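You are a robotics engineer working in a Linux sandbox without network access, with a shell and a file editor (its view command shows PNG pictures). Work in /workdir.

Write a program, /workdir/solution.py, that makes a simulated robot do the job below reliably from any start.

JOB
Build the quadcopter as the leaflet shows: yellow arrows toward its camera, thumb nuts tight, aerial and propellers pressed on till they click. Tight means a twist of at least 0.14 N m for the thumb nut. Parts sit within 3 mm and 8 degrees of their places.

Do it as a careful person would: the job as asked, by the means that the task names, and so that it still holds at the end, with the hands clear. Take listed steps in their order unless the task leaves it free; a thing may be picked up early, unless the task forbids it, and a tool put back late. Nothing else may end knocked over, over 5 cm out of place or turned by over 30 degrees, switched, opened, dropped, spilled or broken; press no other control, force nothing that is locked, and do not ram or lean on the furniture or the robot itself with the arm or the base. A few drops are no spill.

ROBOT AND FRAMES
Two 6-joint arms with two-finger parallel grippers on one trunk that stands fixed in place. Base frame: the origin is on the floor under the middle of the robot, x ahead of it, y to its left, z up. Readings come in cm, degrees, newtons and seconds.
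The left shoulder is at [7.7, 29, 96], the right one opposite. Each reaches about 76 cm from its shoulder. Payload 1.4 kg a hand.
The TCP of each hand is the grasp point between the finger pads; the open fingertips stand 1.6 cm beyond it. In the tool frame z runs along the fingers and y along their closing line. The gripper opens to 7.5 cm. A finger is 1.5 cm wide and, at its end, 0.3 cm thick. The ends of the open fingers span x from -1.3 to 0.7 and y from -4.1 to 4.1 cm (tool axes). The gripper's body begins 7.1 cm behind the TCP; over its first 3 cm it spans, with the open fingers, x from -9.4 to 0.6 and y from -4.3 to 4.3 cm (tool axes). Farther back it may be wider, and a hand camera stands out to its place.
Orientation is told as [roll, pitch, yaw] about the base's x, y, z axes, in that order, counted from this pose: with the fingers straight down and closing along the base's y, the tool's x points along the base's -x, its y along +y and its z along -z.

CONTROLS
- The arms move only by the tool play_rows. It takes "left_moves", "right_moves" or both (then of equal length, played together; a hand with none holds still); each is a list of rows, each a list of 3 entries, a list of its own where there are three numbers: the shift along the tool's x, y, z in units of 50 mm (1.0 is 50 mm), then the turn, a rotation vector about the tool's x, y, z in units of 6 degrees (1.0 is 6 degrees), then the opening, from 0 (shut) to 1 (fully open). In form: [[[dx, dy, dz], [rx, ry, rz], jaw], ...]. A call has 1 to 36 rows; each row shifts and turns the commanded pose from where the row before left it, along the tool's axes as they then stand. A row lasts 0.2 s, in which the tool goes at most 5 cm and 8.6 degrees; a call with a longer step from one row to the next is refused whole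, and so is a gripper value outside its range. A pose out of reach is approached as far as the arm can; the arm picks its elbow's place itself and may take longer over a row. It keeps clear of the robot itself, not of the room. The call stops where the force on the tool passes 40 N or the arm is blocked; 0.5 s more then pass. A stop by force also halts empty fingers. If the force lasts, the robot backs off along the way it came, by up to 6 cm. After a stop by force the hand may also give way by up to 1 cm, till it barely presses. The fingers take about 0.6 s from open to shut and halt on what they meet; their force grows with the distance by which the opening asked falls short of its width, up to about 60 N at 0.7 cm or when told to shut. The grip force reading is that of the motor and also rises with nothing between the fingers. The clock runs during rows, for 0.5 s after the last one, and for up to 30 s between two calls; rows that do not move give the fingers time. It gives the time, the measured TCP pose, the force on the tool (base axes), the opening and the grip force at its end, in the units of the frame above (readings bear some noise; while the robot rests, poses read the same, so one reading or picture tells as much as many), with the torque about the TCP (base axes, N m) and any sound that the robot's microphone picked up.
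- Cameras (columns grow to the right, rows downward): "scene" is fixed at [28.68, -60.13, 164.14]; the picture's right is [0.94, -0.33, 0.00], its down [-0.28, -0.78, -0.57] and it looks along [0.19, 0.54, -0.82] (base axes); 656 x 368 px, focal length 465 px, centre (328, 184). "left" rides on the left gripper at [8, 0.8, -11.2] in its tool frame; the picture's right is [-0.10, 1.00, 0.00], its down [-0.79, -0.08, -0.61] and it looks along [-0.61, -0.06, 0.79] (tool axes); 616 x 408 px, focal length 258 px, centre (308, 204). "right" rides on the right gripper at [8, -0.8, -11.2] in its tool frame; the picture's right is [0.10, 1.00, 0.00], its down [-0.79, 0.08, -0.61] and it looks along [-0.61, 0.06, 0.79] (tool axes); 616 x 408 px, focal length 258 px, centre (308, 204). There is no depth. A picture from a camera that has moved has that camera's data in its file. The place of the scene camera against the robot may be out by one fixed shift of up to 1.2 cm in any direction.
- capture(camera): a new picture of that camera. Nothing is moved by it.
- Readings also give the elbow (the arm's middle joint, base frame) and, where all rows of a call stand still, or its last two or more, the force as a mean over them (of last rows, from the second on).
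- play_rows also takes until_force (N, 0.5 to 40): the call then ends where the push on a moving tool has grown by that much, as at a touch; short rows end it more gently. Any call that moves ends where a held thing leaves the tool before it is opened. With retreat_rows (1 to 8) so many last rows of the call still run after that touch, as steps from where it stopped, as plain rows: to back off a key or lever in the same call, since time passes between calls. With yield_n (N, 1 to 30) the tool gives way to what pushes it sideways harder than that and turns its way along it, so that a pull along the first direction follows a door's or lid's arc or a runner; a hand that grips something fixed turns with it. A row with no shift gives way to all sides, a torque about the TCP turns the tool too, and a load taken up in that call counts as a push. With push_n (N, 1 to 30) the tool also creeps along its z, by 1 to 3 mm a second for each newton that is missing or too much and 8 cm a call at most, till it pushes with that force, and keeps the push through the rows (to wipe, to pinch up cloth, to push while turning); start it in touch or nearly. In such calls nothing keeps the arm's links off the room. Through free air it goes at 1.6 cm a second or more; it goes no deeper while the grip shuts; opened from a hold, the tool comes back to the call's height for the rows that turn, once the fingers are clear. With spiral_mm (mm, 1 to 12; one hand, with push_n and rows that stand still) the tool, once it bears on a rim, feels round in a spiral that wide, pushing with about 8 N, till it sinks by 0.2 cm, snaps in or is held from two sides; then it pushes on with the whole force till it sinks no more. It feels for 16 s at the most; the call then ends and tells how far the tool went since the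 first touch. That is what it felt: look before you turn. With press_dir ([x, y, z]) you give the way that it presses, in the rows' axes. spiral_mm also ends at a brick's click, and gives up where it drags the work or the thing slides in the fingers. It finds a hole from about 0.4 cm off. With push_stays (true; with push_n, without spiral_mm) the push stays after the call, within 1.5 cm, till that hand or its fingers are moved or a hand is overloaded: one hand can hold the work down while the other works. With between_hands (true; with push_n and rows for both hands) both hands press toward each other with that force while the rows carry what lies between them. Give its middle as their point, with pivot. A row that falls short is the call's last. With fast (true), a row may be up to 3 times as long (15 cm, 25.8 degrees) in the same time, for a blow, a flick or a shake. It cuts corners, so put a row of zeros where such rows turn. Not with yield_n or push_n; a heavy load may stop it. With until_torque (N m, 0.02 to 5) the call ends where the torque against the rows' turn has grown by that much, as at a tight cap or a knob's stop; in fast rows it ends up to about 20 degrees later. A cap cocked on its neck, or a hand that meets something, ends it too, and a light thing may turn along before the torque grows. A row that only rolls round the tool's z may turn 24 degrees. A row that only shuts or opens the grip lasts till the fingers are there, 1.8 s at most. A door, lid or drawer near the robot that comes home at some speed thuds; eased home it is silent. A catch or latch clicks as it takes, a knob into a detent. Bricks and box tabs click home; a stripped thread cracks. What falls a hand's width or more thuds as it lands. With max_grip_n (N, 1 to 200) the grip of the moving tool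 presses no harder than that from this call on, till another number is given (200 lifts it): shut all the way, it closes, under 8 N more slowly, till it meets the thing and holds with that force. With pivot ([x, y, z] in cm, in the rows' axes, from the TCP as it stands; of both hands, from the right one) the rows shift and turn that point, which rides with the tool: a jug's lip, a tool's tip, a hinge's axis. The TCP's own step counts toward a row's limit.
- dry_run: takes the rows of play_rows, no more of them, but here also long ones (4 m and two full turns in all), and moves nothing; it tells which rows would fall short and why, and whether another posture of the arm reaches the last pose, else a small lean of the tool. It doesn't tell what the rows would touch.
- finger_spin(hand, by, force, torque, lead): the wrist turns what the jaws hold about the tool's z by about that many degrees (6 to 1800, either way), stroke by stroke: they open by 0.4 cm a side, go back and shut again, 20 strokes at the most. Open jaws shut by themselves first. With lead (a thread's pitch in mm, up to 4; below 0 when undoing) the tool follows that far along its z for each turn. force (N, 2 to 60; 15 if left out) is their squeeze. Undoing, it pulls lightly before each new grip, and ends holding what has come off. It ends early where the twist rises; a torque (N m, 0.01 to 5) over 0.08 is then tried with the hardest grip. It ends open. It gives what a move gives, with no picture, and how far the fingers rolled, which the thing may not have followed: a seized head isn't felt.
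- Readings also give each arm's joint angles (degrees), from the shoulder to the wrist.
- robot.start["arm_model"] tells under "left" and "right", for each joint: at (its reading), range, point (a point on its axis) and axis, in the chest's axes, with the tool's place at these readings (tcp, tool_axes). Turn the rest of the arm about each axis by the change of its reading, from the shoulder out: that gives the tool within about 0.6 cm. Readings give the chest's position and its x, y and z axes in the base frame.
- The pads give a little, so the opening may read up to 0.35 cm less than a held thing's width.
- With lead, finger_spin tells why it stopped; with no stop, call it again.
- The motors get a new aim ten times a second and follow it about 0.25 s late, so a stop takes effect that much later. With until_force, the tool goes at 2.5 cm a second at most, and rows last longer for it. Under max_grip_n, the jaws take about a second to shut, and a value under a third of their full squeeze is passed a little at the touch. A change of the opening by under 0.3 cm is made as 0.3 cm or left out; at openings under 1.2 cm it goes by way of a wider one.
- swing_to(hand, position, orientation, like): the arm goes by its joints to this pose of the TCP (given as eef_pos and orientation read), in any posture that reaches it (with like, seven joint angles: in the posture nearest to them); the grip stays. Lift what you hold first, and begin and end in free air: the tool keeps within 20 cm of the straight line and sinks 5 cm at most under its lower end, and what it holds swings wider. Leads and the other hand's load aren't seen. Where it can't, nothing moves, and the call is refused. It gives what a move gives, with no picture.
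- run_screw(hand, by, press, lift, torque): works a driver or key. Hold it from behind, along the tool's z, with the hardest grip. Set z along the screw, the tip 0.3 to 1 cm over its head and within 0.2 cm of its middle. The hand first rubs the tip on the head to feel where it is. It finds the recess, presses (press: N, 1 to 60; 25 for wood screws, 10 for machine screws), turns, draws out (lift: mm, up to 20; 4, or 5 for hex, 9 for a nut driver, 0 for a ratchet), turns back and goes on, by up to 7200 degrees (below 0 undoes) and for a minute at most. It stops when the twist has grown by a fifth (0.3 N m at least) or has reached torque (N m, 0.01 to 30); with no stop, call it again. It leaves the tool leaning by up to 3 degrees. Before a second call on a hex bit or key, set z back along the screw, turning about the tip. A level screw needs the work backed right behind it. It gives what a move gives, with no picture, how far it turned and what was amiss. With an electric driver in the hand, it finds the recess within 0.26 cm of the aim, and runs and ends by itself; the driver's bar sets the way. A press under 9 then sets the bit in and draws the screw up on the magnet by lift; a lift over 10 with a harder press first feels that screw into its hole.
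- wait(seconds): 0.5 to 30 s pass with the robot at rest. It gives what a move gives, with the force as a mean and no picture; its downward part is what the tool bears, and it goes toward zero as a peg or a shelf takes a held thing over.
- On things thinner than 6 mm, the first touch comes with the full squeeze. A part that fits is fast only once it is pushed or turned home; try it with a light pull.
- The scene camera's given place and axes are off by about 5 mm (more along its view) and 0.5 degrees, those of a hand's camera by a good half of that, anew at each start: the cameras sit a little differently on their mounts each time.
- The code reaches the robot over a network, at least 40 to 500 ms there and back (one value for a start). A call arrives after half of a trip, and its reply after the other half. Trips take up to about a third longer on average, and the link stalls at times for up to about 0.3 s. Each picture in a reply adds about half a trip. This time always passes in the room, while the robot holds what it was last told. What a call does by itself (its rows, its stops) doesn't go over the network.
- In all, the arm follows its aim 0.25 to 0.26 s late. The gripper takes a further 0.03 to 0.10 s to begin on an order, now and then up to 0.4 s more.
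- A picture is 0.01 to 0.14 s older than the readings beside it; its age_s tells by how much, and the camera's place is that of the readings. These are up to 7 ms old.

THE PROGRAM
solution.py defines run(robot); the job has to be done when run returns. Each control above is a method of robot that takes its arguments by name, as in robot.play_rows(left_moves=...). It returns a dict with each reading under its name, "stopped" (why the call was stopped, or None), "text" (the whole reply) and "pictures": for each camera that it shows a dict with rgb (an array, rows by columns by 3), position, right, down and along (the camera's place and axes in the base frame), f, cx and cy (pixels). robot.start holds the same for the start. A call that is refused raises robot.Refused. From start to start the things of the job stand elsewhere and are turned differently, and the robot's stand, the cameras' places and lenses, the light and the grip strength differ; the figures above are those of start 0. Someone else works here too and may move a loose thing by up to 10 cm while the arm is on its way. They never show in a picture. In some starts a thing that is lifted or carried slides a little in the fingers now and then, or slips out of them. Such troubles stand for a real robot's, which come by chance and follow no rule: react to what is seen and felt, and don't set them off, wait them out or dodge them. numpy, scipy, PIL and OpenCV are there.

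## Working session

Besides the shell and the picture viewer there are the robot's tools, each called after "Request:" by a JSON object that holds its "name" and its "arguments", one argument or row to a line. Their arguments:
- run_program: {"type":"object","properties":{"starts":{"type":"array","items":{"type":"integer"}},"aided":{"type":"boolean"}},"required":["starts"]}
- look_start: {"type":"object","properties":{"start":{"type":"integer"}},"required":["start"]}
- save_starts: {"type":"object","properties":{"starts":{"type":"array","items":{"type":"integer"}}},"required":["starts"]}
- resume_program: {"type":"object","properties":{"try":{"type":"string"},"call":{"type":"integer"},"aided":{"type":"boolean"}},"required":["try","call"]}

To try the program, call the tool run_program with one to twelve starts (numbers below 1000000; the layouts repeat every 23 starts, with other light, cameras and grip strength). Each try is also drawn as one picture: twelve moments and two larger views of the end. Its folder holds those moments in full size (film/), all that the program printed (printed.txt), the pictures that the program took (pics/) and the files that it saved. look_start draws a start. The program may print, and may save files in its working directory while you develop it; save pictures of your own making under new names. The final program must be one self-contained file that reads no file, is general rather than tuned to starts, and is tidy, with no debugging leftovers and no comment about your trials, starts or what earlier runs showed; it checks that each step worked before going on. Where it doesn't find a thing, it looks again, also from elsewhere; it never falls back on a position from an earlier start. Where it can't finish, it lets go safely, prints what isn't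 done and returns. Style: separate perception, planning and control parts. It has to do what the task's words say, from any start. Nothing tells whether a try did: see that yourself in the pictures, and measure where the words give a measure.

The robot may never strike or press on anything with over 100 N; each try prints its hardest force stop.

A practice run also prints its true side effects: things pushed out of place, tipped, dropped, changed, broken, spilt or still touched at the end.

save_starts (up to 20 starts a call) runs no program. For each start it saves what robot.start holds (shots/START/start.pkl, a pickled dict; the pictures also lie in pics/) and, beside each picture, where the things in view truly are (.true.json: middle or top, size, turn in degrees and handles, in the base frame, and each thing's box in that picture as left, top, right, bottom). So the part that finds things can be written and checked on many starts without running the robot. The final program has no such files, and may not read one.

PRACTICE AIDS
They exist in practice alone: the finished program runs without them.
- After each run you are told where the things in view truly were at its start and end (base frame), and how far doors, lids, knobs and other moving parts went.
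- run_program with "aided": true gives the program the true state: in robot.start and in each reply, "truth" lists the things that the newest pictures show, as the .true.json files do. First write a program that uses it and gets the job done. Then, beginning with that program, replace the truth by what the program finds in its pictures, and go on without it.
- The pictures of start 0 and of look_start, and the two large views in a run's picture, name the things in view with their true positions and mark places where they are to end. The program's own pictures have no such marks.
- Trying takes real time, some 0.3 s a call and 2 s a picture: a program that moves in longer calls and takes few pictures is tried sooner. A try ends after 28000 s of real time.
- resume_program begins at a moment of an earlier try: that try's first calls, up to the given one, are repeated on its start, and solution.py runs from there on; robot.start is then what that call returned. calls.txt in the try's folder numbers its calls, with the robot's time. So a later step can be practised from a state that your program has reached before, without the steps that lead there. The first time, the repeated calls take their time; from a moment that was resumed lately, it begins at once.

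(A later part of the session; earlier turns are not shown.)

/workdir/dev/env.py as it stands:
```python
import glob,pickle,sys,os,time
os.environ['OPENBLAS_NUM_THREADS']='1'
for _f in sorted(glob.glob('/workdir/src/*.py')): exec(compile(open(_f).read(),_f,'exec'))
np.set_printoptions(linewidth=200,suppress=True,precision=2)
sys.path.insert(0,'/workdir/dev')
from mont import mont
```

```bash
cd /workdir; awk '{c=substr($2,2)+0} c>=205 && c<=345' runs/016_start1/trace.txt | cut -c1-210 | head -150; grep -n "def prop" -A32 src/20_parts.py | head -70
```

```text
1376.4 #205 taken True w 2.00/2.00 [ 0.3 -0.5 -0.3 1.2 2.6 -0.7]
1383.4 #206 travel right True [ 0. -1.1 2.7 -0. 0. -0.1] other (44.2,40.1,95.7) L15 b0
1386.0 #208 glide [ -0.5 2. -28.4 -0.7 -0.6 0.2] miss [-0.1 -0.4 0.4 0.1 -0.3 -0. ] F [-3. -2.8 -0.4] 
1387.3 #209 glide [ 0.1 0.4 -4.9 -0.1 0.3 0. ] miss [ 0.6 -0.3 0.5 -0.1 0.1 -0. ] F [-1.5 0. 1.1] 
1391.7 #212 glide [ 0. 0. 30. 0. -0. -0.] miss [ 0.3 0.7 -1.5 0.2 -0.1 0.1] F [ 0.4 0.2 -0.7] 
1391.7 #213 refit green propeller 0.49 [ 1.1 1.6 -0.1 -1.9 -4.6 0.1]
1391.7 #213 MOVE green propeller left (36.9,6.6,77.0) L-34 b-157 -> (62.9,7.1,82.0) L60 b-44 rear right green propeller cost 8.7
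1399.0 #214 travel left True [ 0.6 0.3 -0.7 -0.5 -0.1 -0.1] other (44.2,-40.0,95.8) L15 b0
1399.0 #215 refit green propeller 0.51 [ 1.2 -2.2 -0.7 2.2 -0.5 -0.5]
1401.4 #216 glide [ 0.3 -3.1 -14.6 2.6 -0.4 -0.4] miss [ 0.3 -0.5 0.7 0.1 -0. 0.2] F [-0.4 1.4 -0.2] 
1403.5 #218 glide [ 0.6 -0.6 -3.9 2.4 2.3 0.2] miss [ 1.2 -0.4 0.9 -0.1 -0.2 -0.1] F [-0.2 0.2 1.1] 
1405.4 #219 glide [ 5.5 4.4 -13.9 0.1 0.2 0.1] miss [-2. -1. 4.7 -0.2 -0.4 -0.1] F [-2.9 0.5 5.3] 
1406.7 #220 glide [ 2. 1. -5.7 0.2 0.4 0.1] miss [-0.6 -1.8 5.4 0.7 -0.6 -0.4] F [-4.9 3.2 7.5] 
1408.1 #221 glide [ 0.6 1.8 -5.4 -0.7 0.6 0.4] miss [-0.6 -1.6 5.2 0.8 -0.6 -0.3] F [-5.8 0.2 8.6] 
1409.4 #222 glide [ 0.6 1.6 -5.2 -0.8 0.6 0.3] miss [-0.8 -1.6 4.7 0.6 -0.8 -0.3] F [-7. -0.7 10.1] 
1412.5 #224 glide [ 0. 0. 30. 0. 0. 0.] miss [ 4.6 4. -12.4 -1.1 1. 0.7] F [ 0.2 0.4 -1.1] 
1412.5 #225 refit green propeller 0.47 [ 1.2 1.4 -1. -1. -1.1 -6.1]
1412.5 #225 taken False w 3.31/1.57 
1412.5 #225 MOVE green propeller left (38.3,7.4,77.0) L10 b-73 -> (43.8,23.1,77.4) L10 b7 spot cost 17.1
1420.2 #226 travel left True [ 2.4 -2.9 1.7 -0.2 -0.5 -0.2] other (44.1,-40.0,95.8) L15 b0
1420.2 #227 refit green propeller 0.58 [ 0. -5. -0.2 -0.7 2.9 0.2]
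1422.5 #228 glide [ -0.9 -1.8 -15.5 -0.4 3.4 0.4] miss [ 0.2 0.3 -0.4 -0.2 0. -0.1] F [-5.7 3.3 0.3] 
1424.5 #230 glide [-0.3 -0.8 -0.2 2. -0.1 0.2] miss [-0.7 1. -1.3 0.1 0.2 0.2] F [-3.4 3.6 1.1] 
1426.3 #231 glide [ 0.7 -3. -11.7 -0.1 -0.2 -0.2] miss [ 0. 0.4 -0.8 0.1 0.4 0.2] F [-2.4 3.2 1.1] 
1429.9 #233 glide [ 0. 0. 30. 0. -0. 0.] miss [ 0.7 -0.4 1.3 -0.3 -0.5 0.1] F [ 3.1 -1.9 -0.3] 
1429.9 #234 IN HAND [ 4.2 0.6 -11. -17. 11.9 2.1] 0.55
1429.9 #234 taken True w 2.09/2.00 [ 1.8 -0.3 -11. -16.9 11.1 4.7]
1429.9 #234 ADAPTED [ 1.8 -0.3 -11. -16.9 11.1 4.7] spot (46.4,23.8,77.6) L21 b24
1436.4 #235 travel left True [ 0.2 -0.1 -1.2 0. -0.3 0.1] other (44.1,-40.0,95.8) L15 b0
1439.0 #237 glide [ -0.8 0.4 -24. -1. 1.3 -1.7] miss [ 0.1 -0.6 0.9 0.2 0.1 -0. ] F [-1.6 -0.5 1.1] 
1440.3 #238 glide [-0.1 0.6 -5.4 -0.2 -0.1 0. ] miss [-0.2 0. -0.3 -0.2 0.2 -0.2] F [-0.6 -0.2 0.7] 
1444.6 #241 glide [ 0. 0. 30. -0. 0. -0.] miss [ 1.1 0.1 1.5 0.1 -0.4 -0. ] F [ 1. -0.7 -1.8] 
1444.6 #242 refit green propeller 0.15 [ 1.9 -3.8 0.1 -4.2 2.2 1.3]
1444.6 #242 MOVE green propeller left (46.1,22.4,77.0) L36 b26 -> (62.9,5.9,81.6) L40 b16 rear right green propeller cost 7.4
1449.9 #243 travel left True [ 2.8 0.5 2.3 -0.4 -0.6 0.1] other (44.1,-40.0,95.8) L15 b0
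1449.9 #244 refit green propeller 0.16 [-0.6 -1.8 1.4 1.1 -1.1 3.9]
1452.3 #245 glide [ -3.5 -3.9 -15.1 1.5 -0.5 3.8] miss [-0.4 -0.8 -1.2 -0.1 0.3 0.1] F [-1. 1.2 0.5] 
1454.5 #247 glide [-0.6 1.6 -1.8 -1.8 -5.7 1.5] miss [ 1.2 0.7 2.7 0.2 -0.3 0.1] F [ 4.5 -2.9 -2.4] 
1456.5 #248 glide [ 7.1 3.5 -15.7 -0.2 0.3 -0.1] miss [-2.7 -1.3 0.1 0.2 0.1 -0.4] F [-2.4 -1.3 2.6] 
1457.8 #249 glide [ 2.7 1.3 -1.1 -0.2 -0.1 0.4] miss [-2.4 -1.1 0.9 0.3 0.2 -0.5] F [-6. -0.5 4.5] 
1459.2 #250 glide [ 2.4 1.1 -0.9 -0.3 -0.2 0.5] miss [-2.1 -1. 0.5 0.4 0.7 -0.1] F [-6.5 -0.7 7.5] 
1460.4 #251 glide [ 2.1 1. -0.5 -0.4 -0.7 0.1] miss [-2.2 -0.9 0.4 0.4 0.5 -0.5] F [-6.5 -2.5 8.2] 
1465.6 #254 glide [ 0. 0. 30. 0. 0. 0.] miss [ 5.7 3.2 -1.5 -0.8 -1.3 0.9] F [ 0.5 -0.8 -1.7] 
1465.6 #255 refit green propeller 0.14 [-7.3 -2.6 0.2 -1.5 6.5 3.2]
1465.6 #255 taken False w 3.31/1.57 
1465.6 #255 MOVE green propeller left (45.8,23.5,78.0) L45 b-56 -> (63.2,6.9,82.6) L40 b-44 rear right green propeller cost 8.5
1471.3 #256 travel left True [ 2. -1.4 0.8 0.1 -0.7 0.1] other (44.1,-40.0,95.8) L15 b0
1471.3 #257 refit green propeller 0.23 [ 11.9 9.8 1.1 -1. -12.6 -1.9]
1471.3 #257 taken False w 3.31/1.57 
1471.3 #257 MOVE white propeller right (38.6,-38.1,77.5) L45 b-90 -> (63.1,-12.1,81.6) L44 b-14 rear left white propeller cost 5.2
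1476.6 #258 travel right True [-0.4 -1.1 -0.1 0.1 0.1 0. ] other (45.5,24.2,81.1) L45 b-56
1476.6 #259 refit white propeller 0.43 [-0.8 2.4 1.3 0.2 -0.4 0.4]
1478.8 #260 glide [ -0.7 3.4 -12.5 0.1 -0.5 0.4] miss [ 0.1 1.3 0.4 -0.1 0.2 -0. ] F [-0.2 0.6 0.6] 
1480.8 #262 glide [-0.3 -1.2 -2.4 -0.2 -0.8 0.1] miss [ 1.4 -0.2 2.6 0. -0.4 -0.1] F [0.3 0.4 0.6] 
1482.7 #263 glide [ -1.1 -9.8 -15.6 -0. 0.4 0.1] miss [-1.2 -0.2 -1.1 -0. 0.3 0.2] F [-1.1 0.7 2.1] 
1486.4 #265 glide [ 0. 0. 30. -0. 0. -0.] miss [ 0.7 0.8 0.9 -0.1 -0.1 -0. ] F [ 1.4 0.3 -1.8] 
1486.4 #266 taken True w 1.45/1.57 [ 0.5 0.2 -0. -0.7 1.2 -0.1]
1491.4 #267 travel right True [ 2.3 -1.1 4.1 0.2 -0.2 -0.4] other (45.4,24.2,81.0) L45 b-56
1492.9 #268 glide [ -2.3 1.1 -14.1 -0.2 0.2 0.4] miss [-0.9 -0.7 -1.3 -0.1 0.1 -0. ] F [-0.8 0.8 0.6] 
1492.9 #270 measure [0.17 0.33] [ 2. 0.3 -0.5 0.1 0.4 0.7] [-0.6 -0.8 -1.5 -1.9 -0.4 0.8] fix [ 0.2 -0.2 0.2 -0.3 0. -0.3] [-1.5 0.5 -0. -0.1 0.1 0. ]
1496.0 #271 glide [ 1.4 1.3 -6.1 -2.4 -0.8 1.4] miss [-0.7 -1.3 -2.2 0.1 -0. 0. ] F [-7.6 -3.3 0.7] 
1496.0 #273 measure [0.11 0.32] [-0.3 -0.5 -0.2 0.5 -0. -0.1] [ 0.1 -0. -0.3 -0.8 0.4 -0.3] fix [ 0.2 -0. -0.3 -0.3 0. -0.3] [-1.2 0.9 -1.2 -0.1 0. -0.1]
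1499.3 #274 glide [ 1.8 1.4 -0.1 -0.3 0.4 -0.1] miss [-0.8 1.1 -0. -0.1 -0.1 0.1] F [-3.5 -1. 0.4] 
1500.6 #275 glide [ 0.8 -1.1 0. 0.1 0.1 -0.1] miss [ 0.7 0.3 0. -0.2 0.1 0. ] F [-4.9 -1.7 1.3] 
1502.5 #276 press 5 3 part [-1.9 -0.4 -0.5 -0.1 0.8 0.2] F [-1.8 -0.4 1.1] 
1504.0 #277 press 3 0 part [-1.1 1.2 3.3 0.1 0. -0. ] F [ 7.6 2.1 -0.4] 
1505.4 #278 glide [ 1.1 -1.2 -2.3 -0.1 -0. 0. ] miss [ 0.3 0.3 2.4 0.2 -0.1 -0. ] F [-0.6 0. 0.9] 
1505.4 #280 measure [0.14 0.34] [-0.5 0.2 0. -0.4 0.2 -1. ] [ 0.1 -0. -0.1 -0.4 0.1 -0.1] fix [-0.1 0.5 0.1 -0.3 0. -0.3] [-0.8 1.6 -1.3 -0.1 0.1 -0.2]
1508.6 #281 glide [-0.5 -1. -3.9 -0.1 -0.2 -1.1] miss [-1.4 0.5 -1.3 -0.2 0.1 0.1] F [ 7.3 2.8 -0.4] 
1510.0 #282 glide [ 1.4 -0.5 1.3 0.2 -0.1 -0.1] miss [-0.3 -0.6 -1.3 0.2 0.3 0.2] F [-9.4 -3.4 -0.3] 
1512.0 #283 press 5 3 part [ 1.3 0.8 -3.3 0.2 -0.2 -0.3] F [0.3 0.2 2.7] 
1512.0 #283 engaged True
1515.5 #284 press 12 23 part [ 2.2 -3.3 0.2 -0.1 -0.4 -0.8] F [-2.4 -2.4 -0.5] 
1518.9 #285 press 12 26 part [ 2.4 -0.7 -0.7 0.2 -0.9 -0.1] F [ 1.5 0.4 -1. ] 
1522.3 #286 press 12 30 part [ 5.7 -1.5 -5.9 0.1 -0.3 -1.1] F [-5.7 -2.6 -0.1] 
1525.7 #287 press 12 32 part [ 3.7 -4.3 -2.5 -0.1 -0.5 -0.9] F [ 5.1 1.6 -1.3] 
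1527.7 #288 press 5 0 part [ 1.2 -0.7 -0. 0. 0.1 -0.2] F [-2.7 -1.1 -2.3] 
1529.0 #289 press 2 0 part [ 2.2 -0. 3. 0.2 -0.2 -0.1] F [-2.4 -1. 0.7] 
1529.0 #289 fast False
1531.8 #291 glide [-7.1 4.9 15.1 -0.1 1. 1.2] miss [ 2.1 -1.4 3.9 0. -0.6 -0.2] F [ 3.7 1.8 -1.1] 
1533.6 #292 travel right True [-2.6 -0.2 -5. -0.6 0.5 0.3] other (45.4,24.2,81.0) L45 b-55
1535.0 #293 glide [ 2.6 0.2 -5. 0.6 -0.5 -0.3] miss [ 0.7 0.1 2.9 0. -0.2 -0.1] F [-0.9 0.2 0.5] 
1535.0 #295 measure [0.02 0.02] [-1.9 1. -2.6 -0.3 -4.1 2.3] [ 0.1 0.4 0.2 0.1 0.1 -0.1] fix [ 0. 0. 0.6 -0.3 0.1 -0.4] [-0.6 2.2 -1.6 0.1 0.2 -0.1]
1538.5 #296 travel right True [-0.5 0.1 0.9 -0. -0.3 -0.2] other (45.4,24.2,80.9) L45 b-55
1540.1 #297 glide [ 0.5 -0.1 -10.9 0. 0.3 0.2] miss [-0.1 -0.3 -1. 0. 0.3 0.1] F [-4.7 -1.2 0.6] 
1540.1 #299 measure [0.03 0.17] [-0.1 -1.1 1.1 -0. 2.5 -2.5] [-0.4 -1.1 -0.6 -0.2 0.7 -0.6] fix [ 0.2 0.2 0.2 -0.3 0.1 -0.3] [-1.1 2.8 0.2 -0.4 -0.1 -0.3]
1543.8 #300 travel right True [-0.8 -1.9 -5.7 -0.5 0.9 0.1] other (45.4,24.2,80.9) L45 b-55
1545.1 #301 glide [ 0.8 1.9 -4.3 0.5 -0.9 -0.1] miss [ 0.8 0.3 3.4 0.1 -0.3 0.2] F [ 2.5 1.6 -1. ] 
1545.1 #303 measure [0.02 0.32] [-1.5 0.1 -0.2 0.4 -1.6 0.6] [ 0.7 0.4 -0. 0.2 -0.2 -1.8] fix [ 0.3 -0. 0.3 -0.3 0.1 -0.4] [-1.8 1.8 3.2 -0.2 0.1 -0.3]
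1545.1 #303 SET ASIDE
1550.0 #304 travel right True [ 1.7 -0.1 4.3 -0.1 -0. -0.2] other (45.3,24.2,80.9) L45 b-55
1552.8 #306 glide [ -1.4 0.5 -27.7 0.6 2.9 -0.5] miss [-1.3 1.9 -2. 0.3 -0.3 0.7] F [-1. 0.8 1.8] 
1554.1 #307 glide [ 1.3 -1.9 -2.5 -0.3 0.3 -0.7] miss [ 0.4 2. 2.1 0.3 -0.3 0.4] F [-2.1 -1. -0.5] 
1555.6 #308 glide [-0.4 -2. -2.1 -0.3 0.3 -0.4] miss [ 2.2 -0. 0.9 0.1 -0.3 -0.5] F [-4.6 0.3 4.8] 
1559.8 #311 glide [ 0. 0. 30. 0. -0. 0.] miss [-1.8 -2.2 -0.7 -0.1 0.5 -0.2] F [-0.1 -0.2 -0.8] 
1559.8 #312 refit white propeller 0.59 [ 2.1 0.8 1.9 1.1 0. -10.1]
1559.8 #312 MOVE white propeller right (44.1,-20.9,77.1) L45 b-11 -> (63.0,-12.2,81.6) L44 b-16 rear left white propeller cost 6.9
1562.7 #313 travel right True [ 0.5 -1.1 1.4 -0.1 0. 0.3] other (45.3,24.2,80.9) L45 b-55
1562.7 #314 refit white propeller 0.54 [-1.9 1.1 0.2 -1.1 0.3 0.1]
1565.0 #315 glide [ -2.2 2.8 -15.2 -1. 0.2 -0.2] miss [-1.7 0.5 -2.2 -0.1 0.1 -0.1] F [ 0.3 -0.4 1.1] 
1567.0 #317 glide [ 2.7 -0.9 -0.6 1. -0.5 0.2] miss [ 0.7 0.4 0.4 0. -0.1 0.1] F [-0.1 0.3 1.3] 
1568.8 #318 glide [ 9.1 -2.1 -13.4 -0. 0.1 -0.1] miss [ 0.6 -0.8 0.1 0. 0.1 0.1] F [-2.8 -1. 2.3] 
1572.5 #320 glide [ 0. 0. 30. 0. -0. -0.] miss [ 1.4 0.3 1.4 0. -0.2 -0. ] F [ 0.4 0. -0.9] 
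1572.5 #321 taken True w 1.45/1.57 [ 0.3 -0.5 -0.1 -0.1 -0.3 -0.9]
1575.9 #322 travel right True [-1.9 -2.3 2.5 0.1 0. 0.2] other (45.3,24.2,80.9) L45 b-55
1577.4 #323 glide [ 1.9 2.3 -12.5 -0.1 -0. -0.2] miss [ 0.6 0.8 -1.3 0. 0.2 0.1] F [-2.4 -0.8 0.3] 
1577.4 #325 measure [0.19 0.36] [-0.4 0.4 3.2 -0. 0.1 -0. ] [ 0.3 0. -0.3 -0.2 -0.3 -0.7] fix [-0.1 0.2 0.3 -0.3 0.1 -0.3] [-1.9 1.2 1.4 -0.1 0.2 -0.3]
1580.8 #326 glide [-6.2 -1.2 -4.8 -0.2 -0.9 -1.1] miss [ 1.6 0.4 -0.1 0.1 0.2 -0. ] F [2.5 1.6 0.4] 
1580.8 #328 measure [0.13 0.35] [ 0.4 0.4 0. -0.8 0.7 0.1] [ 0.1 0. -0.2 -0.2 -0.2 -0.4] fix [-0.3 0.1 0.2 -0.3 0.1 -0.3] [-0.9 0.4 0.6 -0.1 0.1 -0.2]
1583.9 #329 glide [-0.7 -0.3 -1. -1.2 -0.8 -0.9] miss [-0. 0. -2.3 0.1 -0.2 0. ] F [2.6 0.3 1.7] 
1585.2 #330 glide [ 0. -0. 2.3 -0.1 0.2 -0. ] miss [-0.2 -0.6 -1.8 -0. -0.1 -0.1] F [ 0. -0.9 -0.4] 
1587.2 #331 press 5 3 part [-4.5 1.1 -6.4 0.1 1.1 0.1] F [0.9 0.5 2.9] 
1587.2 #331 engaged True
1590.5 #332 press 12 23 part [-2.5 0.6 0.8 -0.4 0.4 -0.4] F [ 7.7 3.5 -0.5] 
1593.9 #333 press 12 26 part [-0.9 -1.3 2.7 -0.2 0.4 -0. ] F [6.6 2.7 0.2] 
1597.4 #334 !! heard: snap
1597.4 #334 press 12 30 part [-1.6 0.2 -1.4 -0.3 -0.3 -0.5] F [ 0.4 0.1 -0.1] 
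1601.9 #337 glide [ 0. 0. 30. 0. 0. 0.] miss [ 0.5 0.5 4.1 0. -0.2 -0. ] F [ 6.6 3.2 -2.3] 
1601.9 #337 FITTED rear left white propeller True
106:def propeller_solids(colour, pitch):
107-    """Origin: the mouth of the bore; x runs along the blades."""
108-    a = np.arange(14) * 2 * np.pi / 14
109-    rim = np.c_[3.2 * np.cos(a), 0.85 * np.sin(a), 0 * a]
110-    blade = Solid(np.vstack([rim, [(1.6 * u, 0, 0.11 * v) for u, v in CORNERS]]), colour)
111-    blade = blade.placed(shift(3.13, 0, 0.54) @ turn(X, pitch))
112-    hub = lathe([(0.785, 0), (0.785, 1.25), (0.65, 1.78), (0.38, 2.06)], colour, sides=12)
113-    return [hub, hole(0), blade, blade.placed(turn(Z, np.pi))]
114-
115-
116-# Cuts through a finger in the tool's axes, with the jaws shut: z, least x, inner y, outer y.
117-FINGER_SECTIONS = [(1.55, -0.55, 0, 0.22), (-0.9, -2.4, 0, 0.6), (-5.2, -6.6, 0.35, 2.33), (-6.9, -8, 0.45, 2.3)]
118-
119-
120-def finger_solids(side):
121-    rings = [[(x, side * y, z) for x in (least, 0.6) for y in (inner, outer)] for z, least, inner, outer in FINGER_SECTIONS]
122-    return [Solid(a + b, "dark") for a, b in zip(rings, rings[1:])]
123-
124-
125-FINGERS = [Shape(finger_solids(side)) for side in (1, -1)]
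126-PALM = Shape([box((-9.4, 0.6), (-4.3, 4.3), (-9, -7.1), "dark"), box((-8.5, 0.6), (-3.9, 3.9), (-7.1, -6), "dark"),
127-              rod(3, (-15, -9), "dark", at=(-4.4, 0), sides=8)])
128-
129-
130-def laid(shape, at):
131-    """This pose, shifted so that the shape's middle is over the origin and its lowest point at the mat's height."""
132-    return moved(at, [*-apply(at, shape.middle)[:2], MAT_TOP - apply(at, shape.corners)[:, 2].min()])
133-
134-
135-def settled(shape, at, weight_at):
136-    """The pose into which a shape tips when it is let go on the mat at this one."""
137-    planes, down = ConvexHull(shape.corners).equations, -at[2, :3]
138-    for _ in range(8):
```

```bash
cd /workdir; cat dev/show.py | head -40; python3 dev/show.py 016_1 215:37.5,7,75.8,5:raw 217:37.5,7,75.8,5:raw 225:37.5,7,75.8,5:raw 229:37.5,7,75.8,5:raw 242:46,23,75.8,6:raw 244:46,23,75.8,6:raw; sed -n 140,200p src/20_parts.py
```

```text
# show.py folder call[:kind|:all][:half size px] ...   overlays from snaps.pkl -> /tmp/m.png
exec(open('/workdir/dev/env.py').read());exec(open('/workdir/dev/data.py').read())
import types
def snap_view(r,S,c):
    s=S[c];st={k:types.SimpleNamespace(tool=t,lens=l,width=w,side=k) for k,(t,l,w) in s['stances'].items()}
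    v=View(r.load(c)['pictures'][s['side']],s['side'],st);v.mat_colour=s['mat']
    B=[Body(MAT_SHAPE if n=='mat' else HOLDERS[n][0] if isinstance(n,int) else KINDS[n].shape,p,cr,KINDS.get(n)) for n,p,cr in s['bodies']]
    return v,B,[B[i] for i in s['free']]
if __name__=='__main__':
    folder=glob.glob(f'/workdir/runs/{sys.argv[1].split("_")[0]}_start{sys.argv[1].split("_")[1]}')[0];r=Replay(folder);S=pickle.load(open(folder+'/snaps.pkl','rb'));ims=[]
    for a in sys.argv[2:]:
        c,*o=a.split(':');c=int(c)
        if c not in S:
            d=r.load(c)['pictures'];im=cv2.resize(next(iter(d.values()))['rgb'][...,::-1],(500,331))
        else:
            v,B,F=snap_view(r,S,c);st=Stage(v,B);show=[b for b in B if b.kind and norm(apply(b.seen_at(v),b.shape.middle)-apply(F[0].seen_at(v),F[0].shape.middle))<14]
            box=None
            if len(o)>0 and o[0]:
                p=np.array([float(x) for x in o[0].split(',')]);box=(*v.project(apply(F[0].seen_at(v),p[:3]))[0],p[3]*v.focal/v.project(apply(F[0].seen_at(v),p[:3]))[1])
            im=overlay(v,B,F[:1]+[b for b in show if b is not F[0]],500,pad=1.3,box=box,draw='raw' not in o)
        cv2.putText(im,str(c),(3,14),0,.5,(0,255,255),1);ims.append(im)
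    mont(ims,min(3,len(ims)))
    return laid(shape, tipped(at, down))


class Kind:
    """One sort of part: its shape, its telling colour, and the ways in which it may lie.

    Its symmetries are the turns that leave it as it is; round parts may also spin about their z.
    A part that clicks home is first tried with a push of so many newtons.
    """

    def __init__(self, name, solids, colour, count, downs, weight_at=None, symmetries=(), is_round=False, rests_on_mat=1, push=0):
        self.name, self.shape, self.colour, self.count = name, Shape(solids), MATERIALS.index(colour), count
        self.weight_at = self.shape.middle if weight_at is None else np.array(weight_at, float)
        self.rests = [settled(self.shape, tipped(np.eye(4), down), self.weight_at) for down in downs]
        self.symmetries, self.is_round = np.array([np.eye(4), *symmetries]), is_round
        self.rests_on_mat, self.push = rests_on_mat, push

    def gap(self, a, b):
        """How far apart the middles of two poses are, and the least turn between them in degrees."""
        twins = a @ self.symmetries
        turns = angle_between(twins[:, :3, 2], b[:3, 2]) if self.is_round else norm(rotvec(inverse(twins) @ b), axis=1)
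        return norm(apply(a, self.shape.middle) - apply(b, self.shape.middle)), np.degrees(turns.min())

    def alike(self, a, b, distance, degrees):
        if norm(a[:3, 3] - b[:3, 3]) > distance + 2 * self.shape.radius:
            return False
        apart, turned = self.gap(a, b)
        return apart < distance and turned < degrees


def ring_kind(name, radius, height, colour):
    flip = turn(X, np.pi, (0, 0, height / 2))
    return Kind(name, ring_solids(radius, height, colour), colour, 4, [-Z, X], symmetries=[flip], is_round=True)


MAT_SHAPE, HOLDERS = Shape(mat_solids(), spacing=1.0), tray_holders()
BASE = Kind("base plate", base_solids(), "dark", 1, [-Z])
ORANGE_ARM, BLUE_ARM = (Kind(colour + " motor arm", arm_solids(colour), colour, 2, [-Z, Y, -Y, Z], (6.3, 0, 0.8), rests_on_mat=3)
                        for colour in ("orange", "blue"))
POWER_BOARD = Kind("power board", power_board_solids(), "green", 1, [-Z, Z], (0, 0, 0.4))
DECK = Kind("controller deck", deck_solids(), "dark", 1, [-Z, Z], (0, 0, 0.5))
SPACER = ring_kind("spacer", 0.635, SPACER_TALL, "red")
NUT = ring_kind("thumb nut", 1.05, NUT_TALL, "yellow")
AERIAL = Kind("aerial", aerial_solids(), "dark", 1, [X, Z], (0, 0, 4.8), is_round=True, push=15)
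GREEN_PROPELLER, WHITE_PROPELLER = PROPELLERS = [
    Kind(name, propeller_solids(name.split()[0], pitch), name.split()[0], 2, [-Z, Y], (0, 0, 0.7), [turn(Z, np.pi)],
         rests_on_mat=2, push=23) for name, pitch in BLADE_PITCH.items()]
LOOSE_KINDS = [POWER_BOARD, ORANGE_ARM, BLUE_ARM, DECK, GREEN_PROPELLER, NUT, SPACER, AERIAL, WHITE_PROPELLER]
for _kind in (ORANGE_ARM, BLUE_ARM):
    _kind.rests.append(shift(-ORANGE_ARM.shape.middle[0], 0, MAT_TOP + PLATE_TOP))


class Slot:
    """A part's place in the drone, in the axes of the part that bears it, and how far it slides on to get there.

    It is fast once its part has clicked home or has been turned tight. It keeps the tool's poses with which it was tried.
    """

    def __init__(self, name, kind, host, at, entry):
        self.name, self.kind, self.host, self.pose, self.entry = name, kind, host, at, entry
        self.part, self.fast, self.tightenings, self.tried = None, False, 0, []
```

View /tmp/m.png

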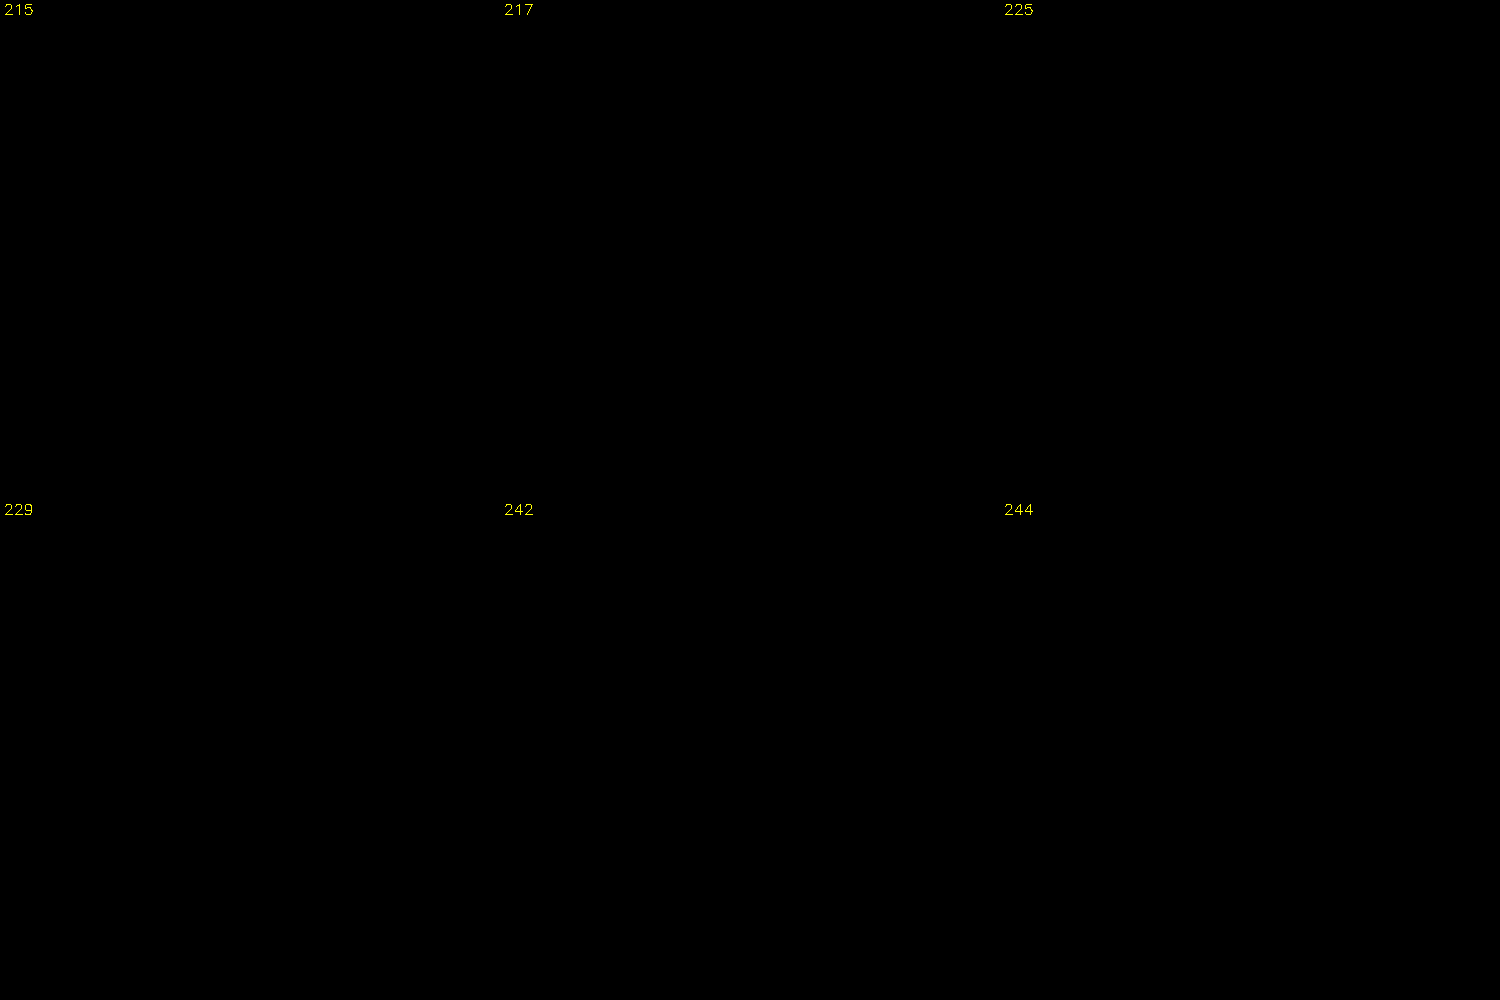

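```bash
cd /workdir; python3 dev/show.py 016_1 215:0,0,1,5 217:0,0,1,5 225:0,0,1,5 229:0,0,1,5 242:0,0,1,7 244:0,0,1,7
```

```text
(no output)
```

View /tmp/m.png

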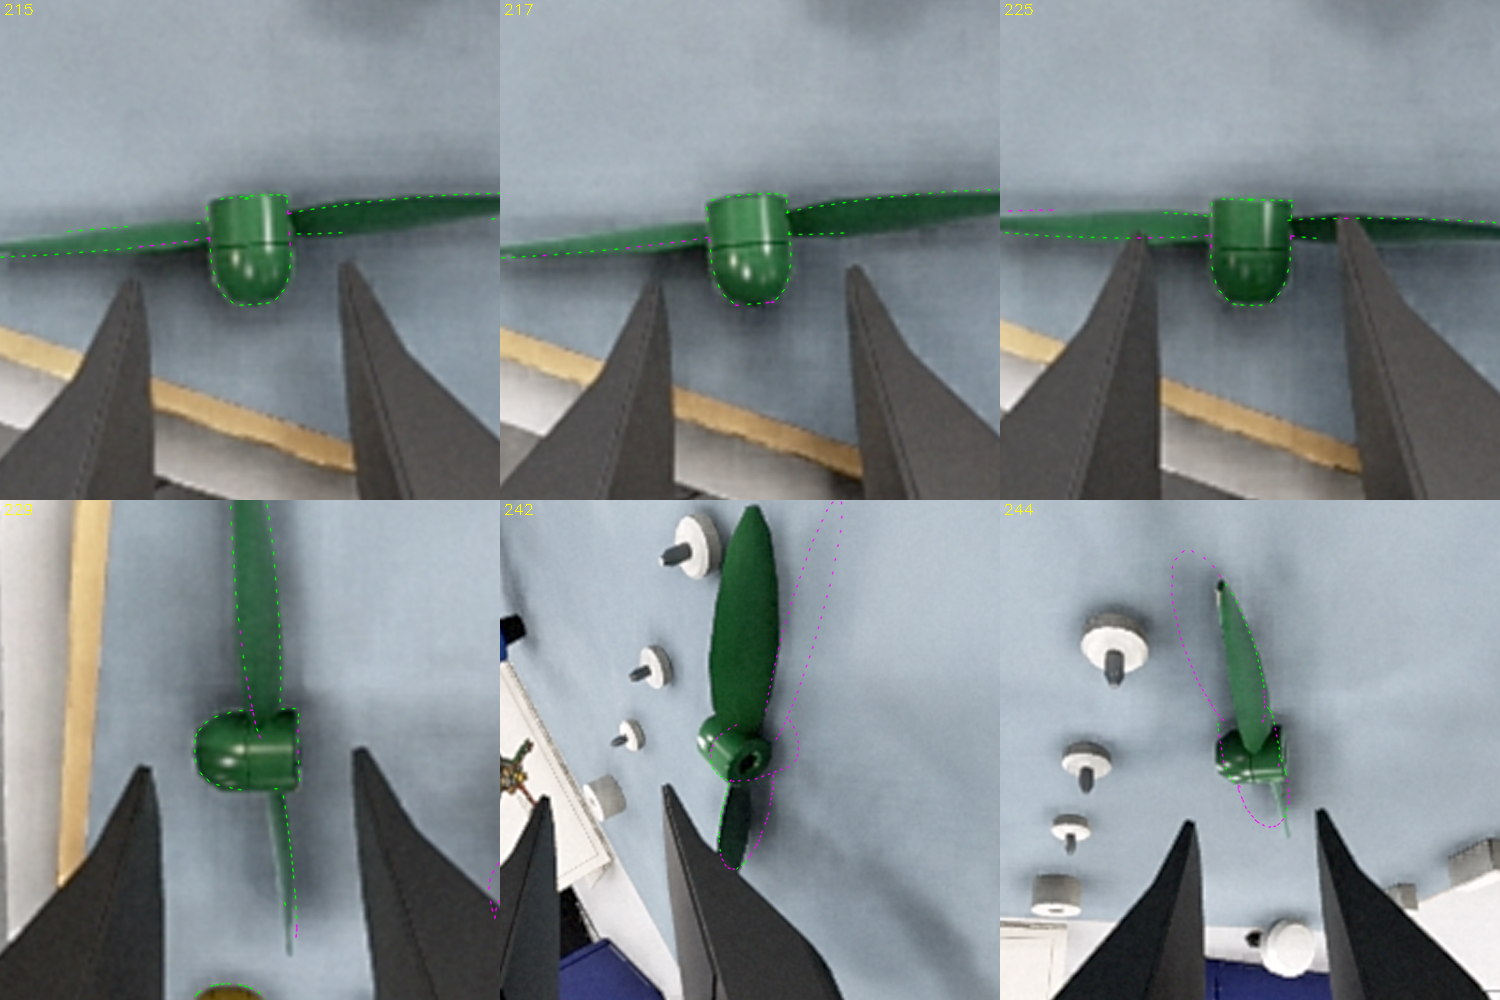

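```bash
cd /workdir; sed -n 200,258p src/20_parts.py; grep -h -i -B3 -A6 "engaged" runs/01[345]_start1/trace.txt | grep -v " glide \| measure " | cut -c1-170 | grep -i -A8 "press 5" | head -70; grep -n "until_torque\|torque" runs/016_start1/trace.txt | head -3
```

```text
        self.part, self.fast, self.tightenings, self.tried = None, False, 0, []

    @property
    def done(self):
        return self.part is not None and (self.fast or not (self.kind is NUT or self.kind.push))

    @property
    def goal(self):
        return (self.host.part.pose if self.host.part else self.host.goal) @ self.pose

    def holds(self, at):
        """Whether a part at this pose sits in the slot; a nut may still have to be turned down."""
        miss = inverse(self.goal) @ at
        if self.kind.is_round or self.kind.push:
            miss = min(miss @ self.kind.symmetries, key=lambda twin: -twin[2, 2])
            turned = angle_between(miss[:3, 2], Z)
        else:
            turned = norm(rotvec(miss))
        return norm(miss[:2, 3]) < 0.25 and -0.25 < miss[2, 3] < (self.entry if self.kind is NUT else 0.25) and turned < rad(6)


class Seat:
    """A slot with the spin that its part is given; it follows what the pictures show of the part that bears it."""

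    def __init__(self, slot, spin):
        self.slot, self.spin = slot, spin

    @property
    def pose(self):
        return self.slot.goal @ self.spin

    def raised(self, height):
        return self.pose @ shift(z=height)

    def height_of(self, at):
        return at[2, 3] - self.pose[2, 3]


def leaflet_steps(base):
    """The slots of each step of the leaflet, in its order, for the base plate that the pictures show."""
    plate = Slot(BASE.name, BASE, None, None, 0)
    plate.part = base
    corners = ["front left", "front right", "rear right", "rear left"]
    posts = [shift(a * POST_PITCH, b * POST_PITCH) @ turn(Z, math.atan2(b, a)) for a, b in CORNERS]
    levels = np.cumsum([0.1, ARM_THICK, BOARD_THICK, SPACER_TALL, BOARD_THICK])

    def on_posts(kinds, level):
        return [Slot(f"{corner} {kind.name}", kind, plate, post @ shift(z=level), POST_TOP - level)
                for corner, kind, post in zip(corners, kinds, posts)]

    def board(kind, level):
        return Slot(kind.name, kind, plate, shift(z=level), POST_TOP - level)

    arms, deck = on_posts([ORANGE_ARM] * 2 + [BLUE_ARM] * 2, levels[0]), board(DECK, levels[3])
    aerial = Slot(AERIAL.name, AERIAL, deck, shift(-SOCKET_BACK, 0, SOCKET_SEAT), SOCKET_TOP - SOCKET_SEAT)
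    propellers = [Slot(f"{corner} {kind.name}", kind, arm, shift(MOTOR_OUT, 0, SHAFT_SEAT), SHAFT_TOP - SHAFT_SEAT)
                  for corner, kind, arm in zip(corners, PROPELLERS * 2, arms)]
    return [arms, [board(POWER_BOARD, levels[1])], on_posts([SPACER] * 4, levels[2]), [deck],
            on_posts([NUT] * 4, levels[4]), [aerial], propellers]
1610.6 #333 press 5 2 part [-0.6 0.1 -3.3 -0.1 0. -0.1] F [-0.5 0.3 -0.8] 
1610.6 #333 part [-0.6 0.1 9.5 -0.1 0. -0.1] room 5.2 [ 26.07 51.67 65.41 61.35 89.54 -20.17]
1612.5 #334 press 5 5 part [ 0. 0.2 -3.7 0.4 -0. -0.1] F [1.9 0.7 4.2] 
1612.5 #334 part [ 0. 0.2 5.7 0.4 -0. -0.1] room 5.3 [ 26.06 53.22 66.04 60.14 89.08 -20.17]
1614.5 #335 press 5 8 part [-0.4 1.2 -1.2 0.5 0.1 0.3] F [-1.5 -1. 8. ] 
1614.5 #335 part [-0.4 1.2 4.5 0.5 0.1 0.3] room 5.5 [ 26.18 54.77 66.91 59.05 89.1 -20.14]
--
1671.8 #371 !! stops so far: 1, the hardest at 40 N
1671.8 #371 press 5 3 part [-0.2 1.5 -9.6 0.9 0.3 0. ] F [10. -2.8 1.5] 
1671.8 #371 engaged True
1673.7 #372 !! stops so far: 1, the hardest at 40 N
1673.7 #372 press 5 2 part [-0.3 0.8 -0.3 -0.1 -0. -0.2] F [ 3. -1.1 1.6] 
1673.7 #372 part [-0.3 0.8 1.1 -0.1 -0. -0.2] room 3.3 [ 19.43 62.13 54.87 40.74 46.23 119.14]
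1675.6 #373 !! stops so far: 1, the hardest at 40 N
1675.6 #373 press 5 5 part [-0.5 1.1 -2. 0.2 -0. -0.4] F [ 2.4 -0.1 5. ] 
1675.6 #373 part [-0.5 1.1 -0.9 0.2 -0. -0.4] room 3.4 [ 19.55 63.57 55.6 42.23 48.84 119.08]
--
1202.9 #162 press 5 3 part [-1.6 0.8 -9.1 0.1 0.7 -0.2] F [ 4. -3.7 1.6] 
1202.9 #162 engaged True
1206.2 #163 press 12 15 part [-1. -0.8 1.2 -0.2 -0.2 0.1] F [-0.2 -0.5 0. ] 
1209.7 #164 !! heard: snap
1209.7 #164 press 12 17 part [ 0.1 1.1 -0.8 -0.1 -0.2 0. ] F [-1.8 2.6 0.3] 
1211.7 #165 press 5 0 part [-0.4 0.2 -1.3 -0.2 0.2 -0.2] F [ 1.2 -2.2 -1.3] 
1213.1 #166 press 2 0 part [-0.4 0.3 -0.6 -0.1 0.2 0.1] F [-8.9 7.8 -0.6] 
1213.1 #166 fast False
--
1277.7 #208 press 5 3 part [11. 8.3 -6.1 0.4 -6.1 1.1] F [ 0.3 -1. 3.7] 
1277.7 #208 engaged True
1279.2 #209 !! left hand out of reach, approached as far as the arm can: row 3 (row 3: the arm can't take that pose from this posture; short by 0.9 cm and 2.0 degrees)
1279.2 #209 press 12 15 part [ 9.5 8.3 -4.8 0.1 -5.2 0.7] F [-3.1 1.7 9.8] 
1281.4 #210 !! stopped in row 6 (left hand): the arm was blocked; the commanded pose is now the measured one
1281.4 #210 press 12 17 part [23.3 12.6 -4.4 0.7 -7.3 1.2] F [-3.9 2.7 0.7] stopped in row 6 (left hand): the arm was blocked; the comma
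1282.7 #211 !! left hand out of reach, approached as far as the arm can: row 1 (row 1: the arm can't take that pose from this posture; short by 1.9 cm and 7.0 degrees)
1282.7 #211 press 12 20 part [24.1 7.4 -3.2 -0.7 -7.2 0.9] F [-2.1 1.5 1.5] 
--
1463.5 #308 press 5 0 part [-0.8 -1.1 -4.5 -0.2 0.3 -0. ] F [ 2.3 1.7 -1.3] 
1464.9 #309 press 2 0 part [-0.4 -0.9 0.5 -0. -0. -0.1] F [0.3 0.8 0.9] 
1464.9 #309 fast True
1464.9 #309 engaged True
1464.9 #309 lowered True [ -1.3 -0.8 6.4 0. 0.2 -19.9]
1469.3 #314 FITTED rear right thumb nut [ 0.6 -0. 6. -1.6 -1.8 1. ]
1469.3 #314 TRUTH [{'name': 'thumb nut', 'centre': [58.5, 0.1, 81.6], 'size': [2.1, 2.1, 1.2], 'yaw': 174.0, 'tilt': 0, 'foot_top_z': [81.0, 82.2]}]
1474.8 #315 !! travel left False [-22.8 21. -80.9 3.9 6.9 -0.5] other (55.1,-15.7,86.4) L10 b-6
--
 935.3 #21 press 5 0 part [-1.3 -2.5 -7.6 -0.3 0.4 -0.1] F [ 9.7 3.5 -2.9] 
 936.6 #22 press 2 0 part [ 0.2 -0.5 -0.4 0.1 -0.3 -0.1] F [-0.5 -0.4 1.9] 
 936.6 #22 fast True
 936.6 #22 engaged True
 936.6 #22 lowered True [ -0.5 -0.3 5.5 0.2 -0.8 -19.9]
 941.1 #27 IN PLACE rear right thumb nut [ 0.1 0.2 5.4 0.9 1.1 -4.9] 0.24
 941.1 #27 FITTED rear right thumb nut False
 947.0 #28 travel left True [ 1.1 1.2 3.9 -0.1 0.1 0. ] other (48.5,-14.5,88.2) L19 b-19
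--
1517.1 #195 press 5 3 part [ -6. 3.4 -12.2 0.7 1.9 0.4] F [ 1.5 -0.3 2.2] 
1517.1 #195 engaged True
1520.5 #196 press 12 23 part [ 4. -3.2 1.3 -0.1 -1.2 0.1] F [1.4 0.4 0.3] 
1523.8 #197 press 12 26 part [ 1.3 -1.6 2.7 -0.5 -1.2 0.1] F [ 7.9 -2.4 -3.4] 
1527.3 #198 press 12 30 part [ 1.3 -0.9 1.3 -0.6 -1.2 0.1] F [-0.3 0.6 1.3] 
1530.8 #199 press 12 32 part [ 3.5 -1. 1.1 -0.8 -1.5 -0.2] F [-3.1 0.5 0.8] 
1532.7 #200 press 5 0 part [-0.4 1.6 0.5 -0.1 -0.2 0.2] F [-0.1 -0.4 -0.9] 
1534.1 #201 press 2 0 part [ 0.3 -0.4 -0.1 -0.2 -0.5 0. ] F [-5.7 1.5 3. ] 
--
1556.0 #216 press 5 3 part [-3.3 -1.9 -5.9 -0.5 1.3 0. ] F [ 0. -0.5 0.4] 
1556.0 #216 engaged True
1559.4 #217 press 12 23 part [-0.4 -0.9 0.7 -0.5 0.2 -0.4] F [ 0.1 -0.6 1.1] 
1562.7 #218 press 12 26 part [ 2. -0.8 1.8 -0.4 -0.4 -0.1] F [ 0. 0.2 -0.5] 
1566.2 #219 press 12 30 part [ 4. -1.5 -2.2 -0.2 -1. -0.5] F [-2. -0.5 -0.1] 
1570.8 #220 press 12 32 part [ 4. 0.2 1.6 -0.3 -1. -0. ] F [ 3. -2.3 -2.8] 
1572.7 #221 press 5 0 part [ 2.3 0.2 1.1 -0.1 -0.5 0. ] F [ 1. -0.7 -0.7] 
1574.0 #222 press 2 0 part [ 1.4 -0.5 1.1 -0.4 -0.3 -0.2] F [-0.8 0.2 0.3] 
36: 958.7 #38 TRUTH {'until_torque': 0.15} [(78.0, 81.0)] [-0.01, -0.05, -0.05] 
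38: 965.1 #41 TRUTH {'until_torque': 0.15} [(35.0, 81.0)] [0.03, -0.01, -0.04] 
70:1157.5 #104 TRUTH {'until_torque': 0.15} [(156.0, 80.7)] [-0.04, -0.01, 0.0] 
```

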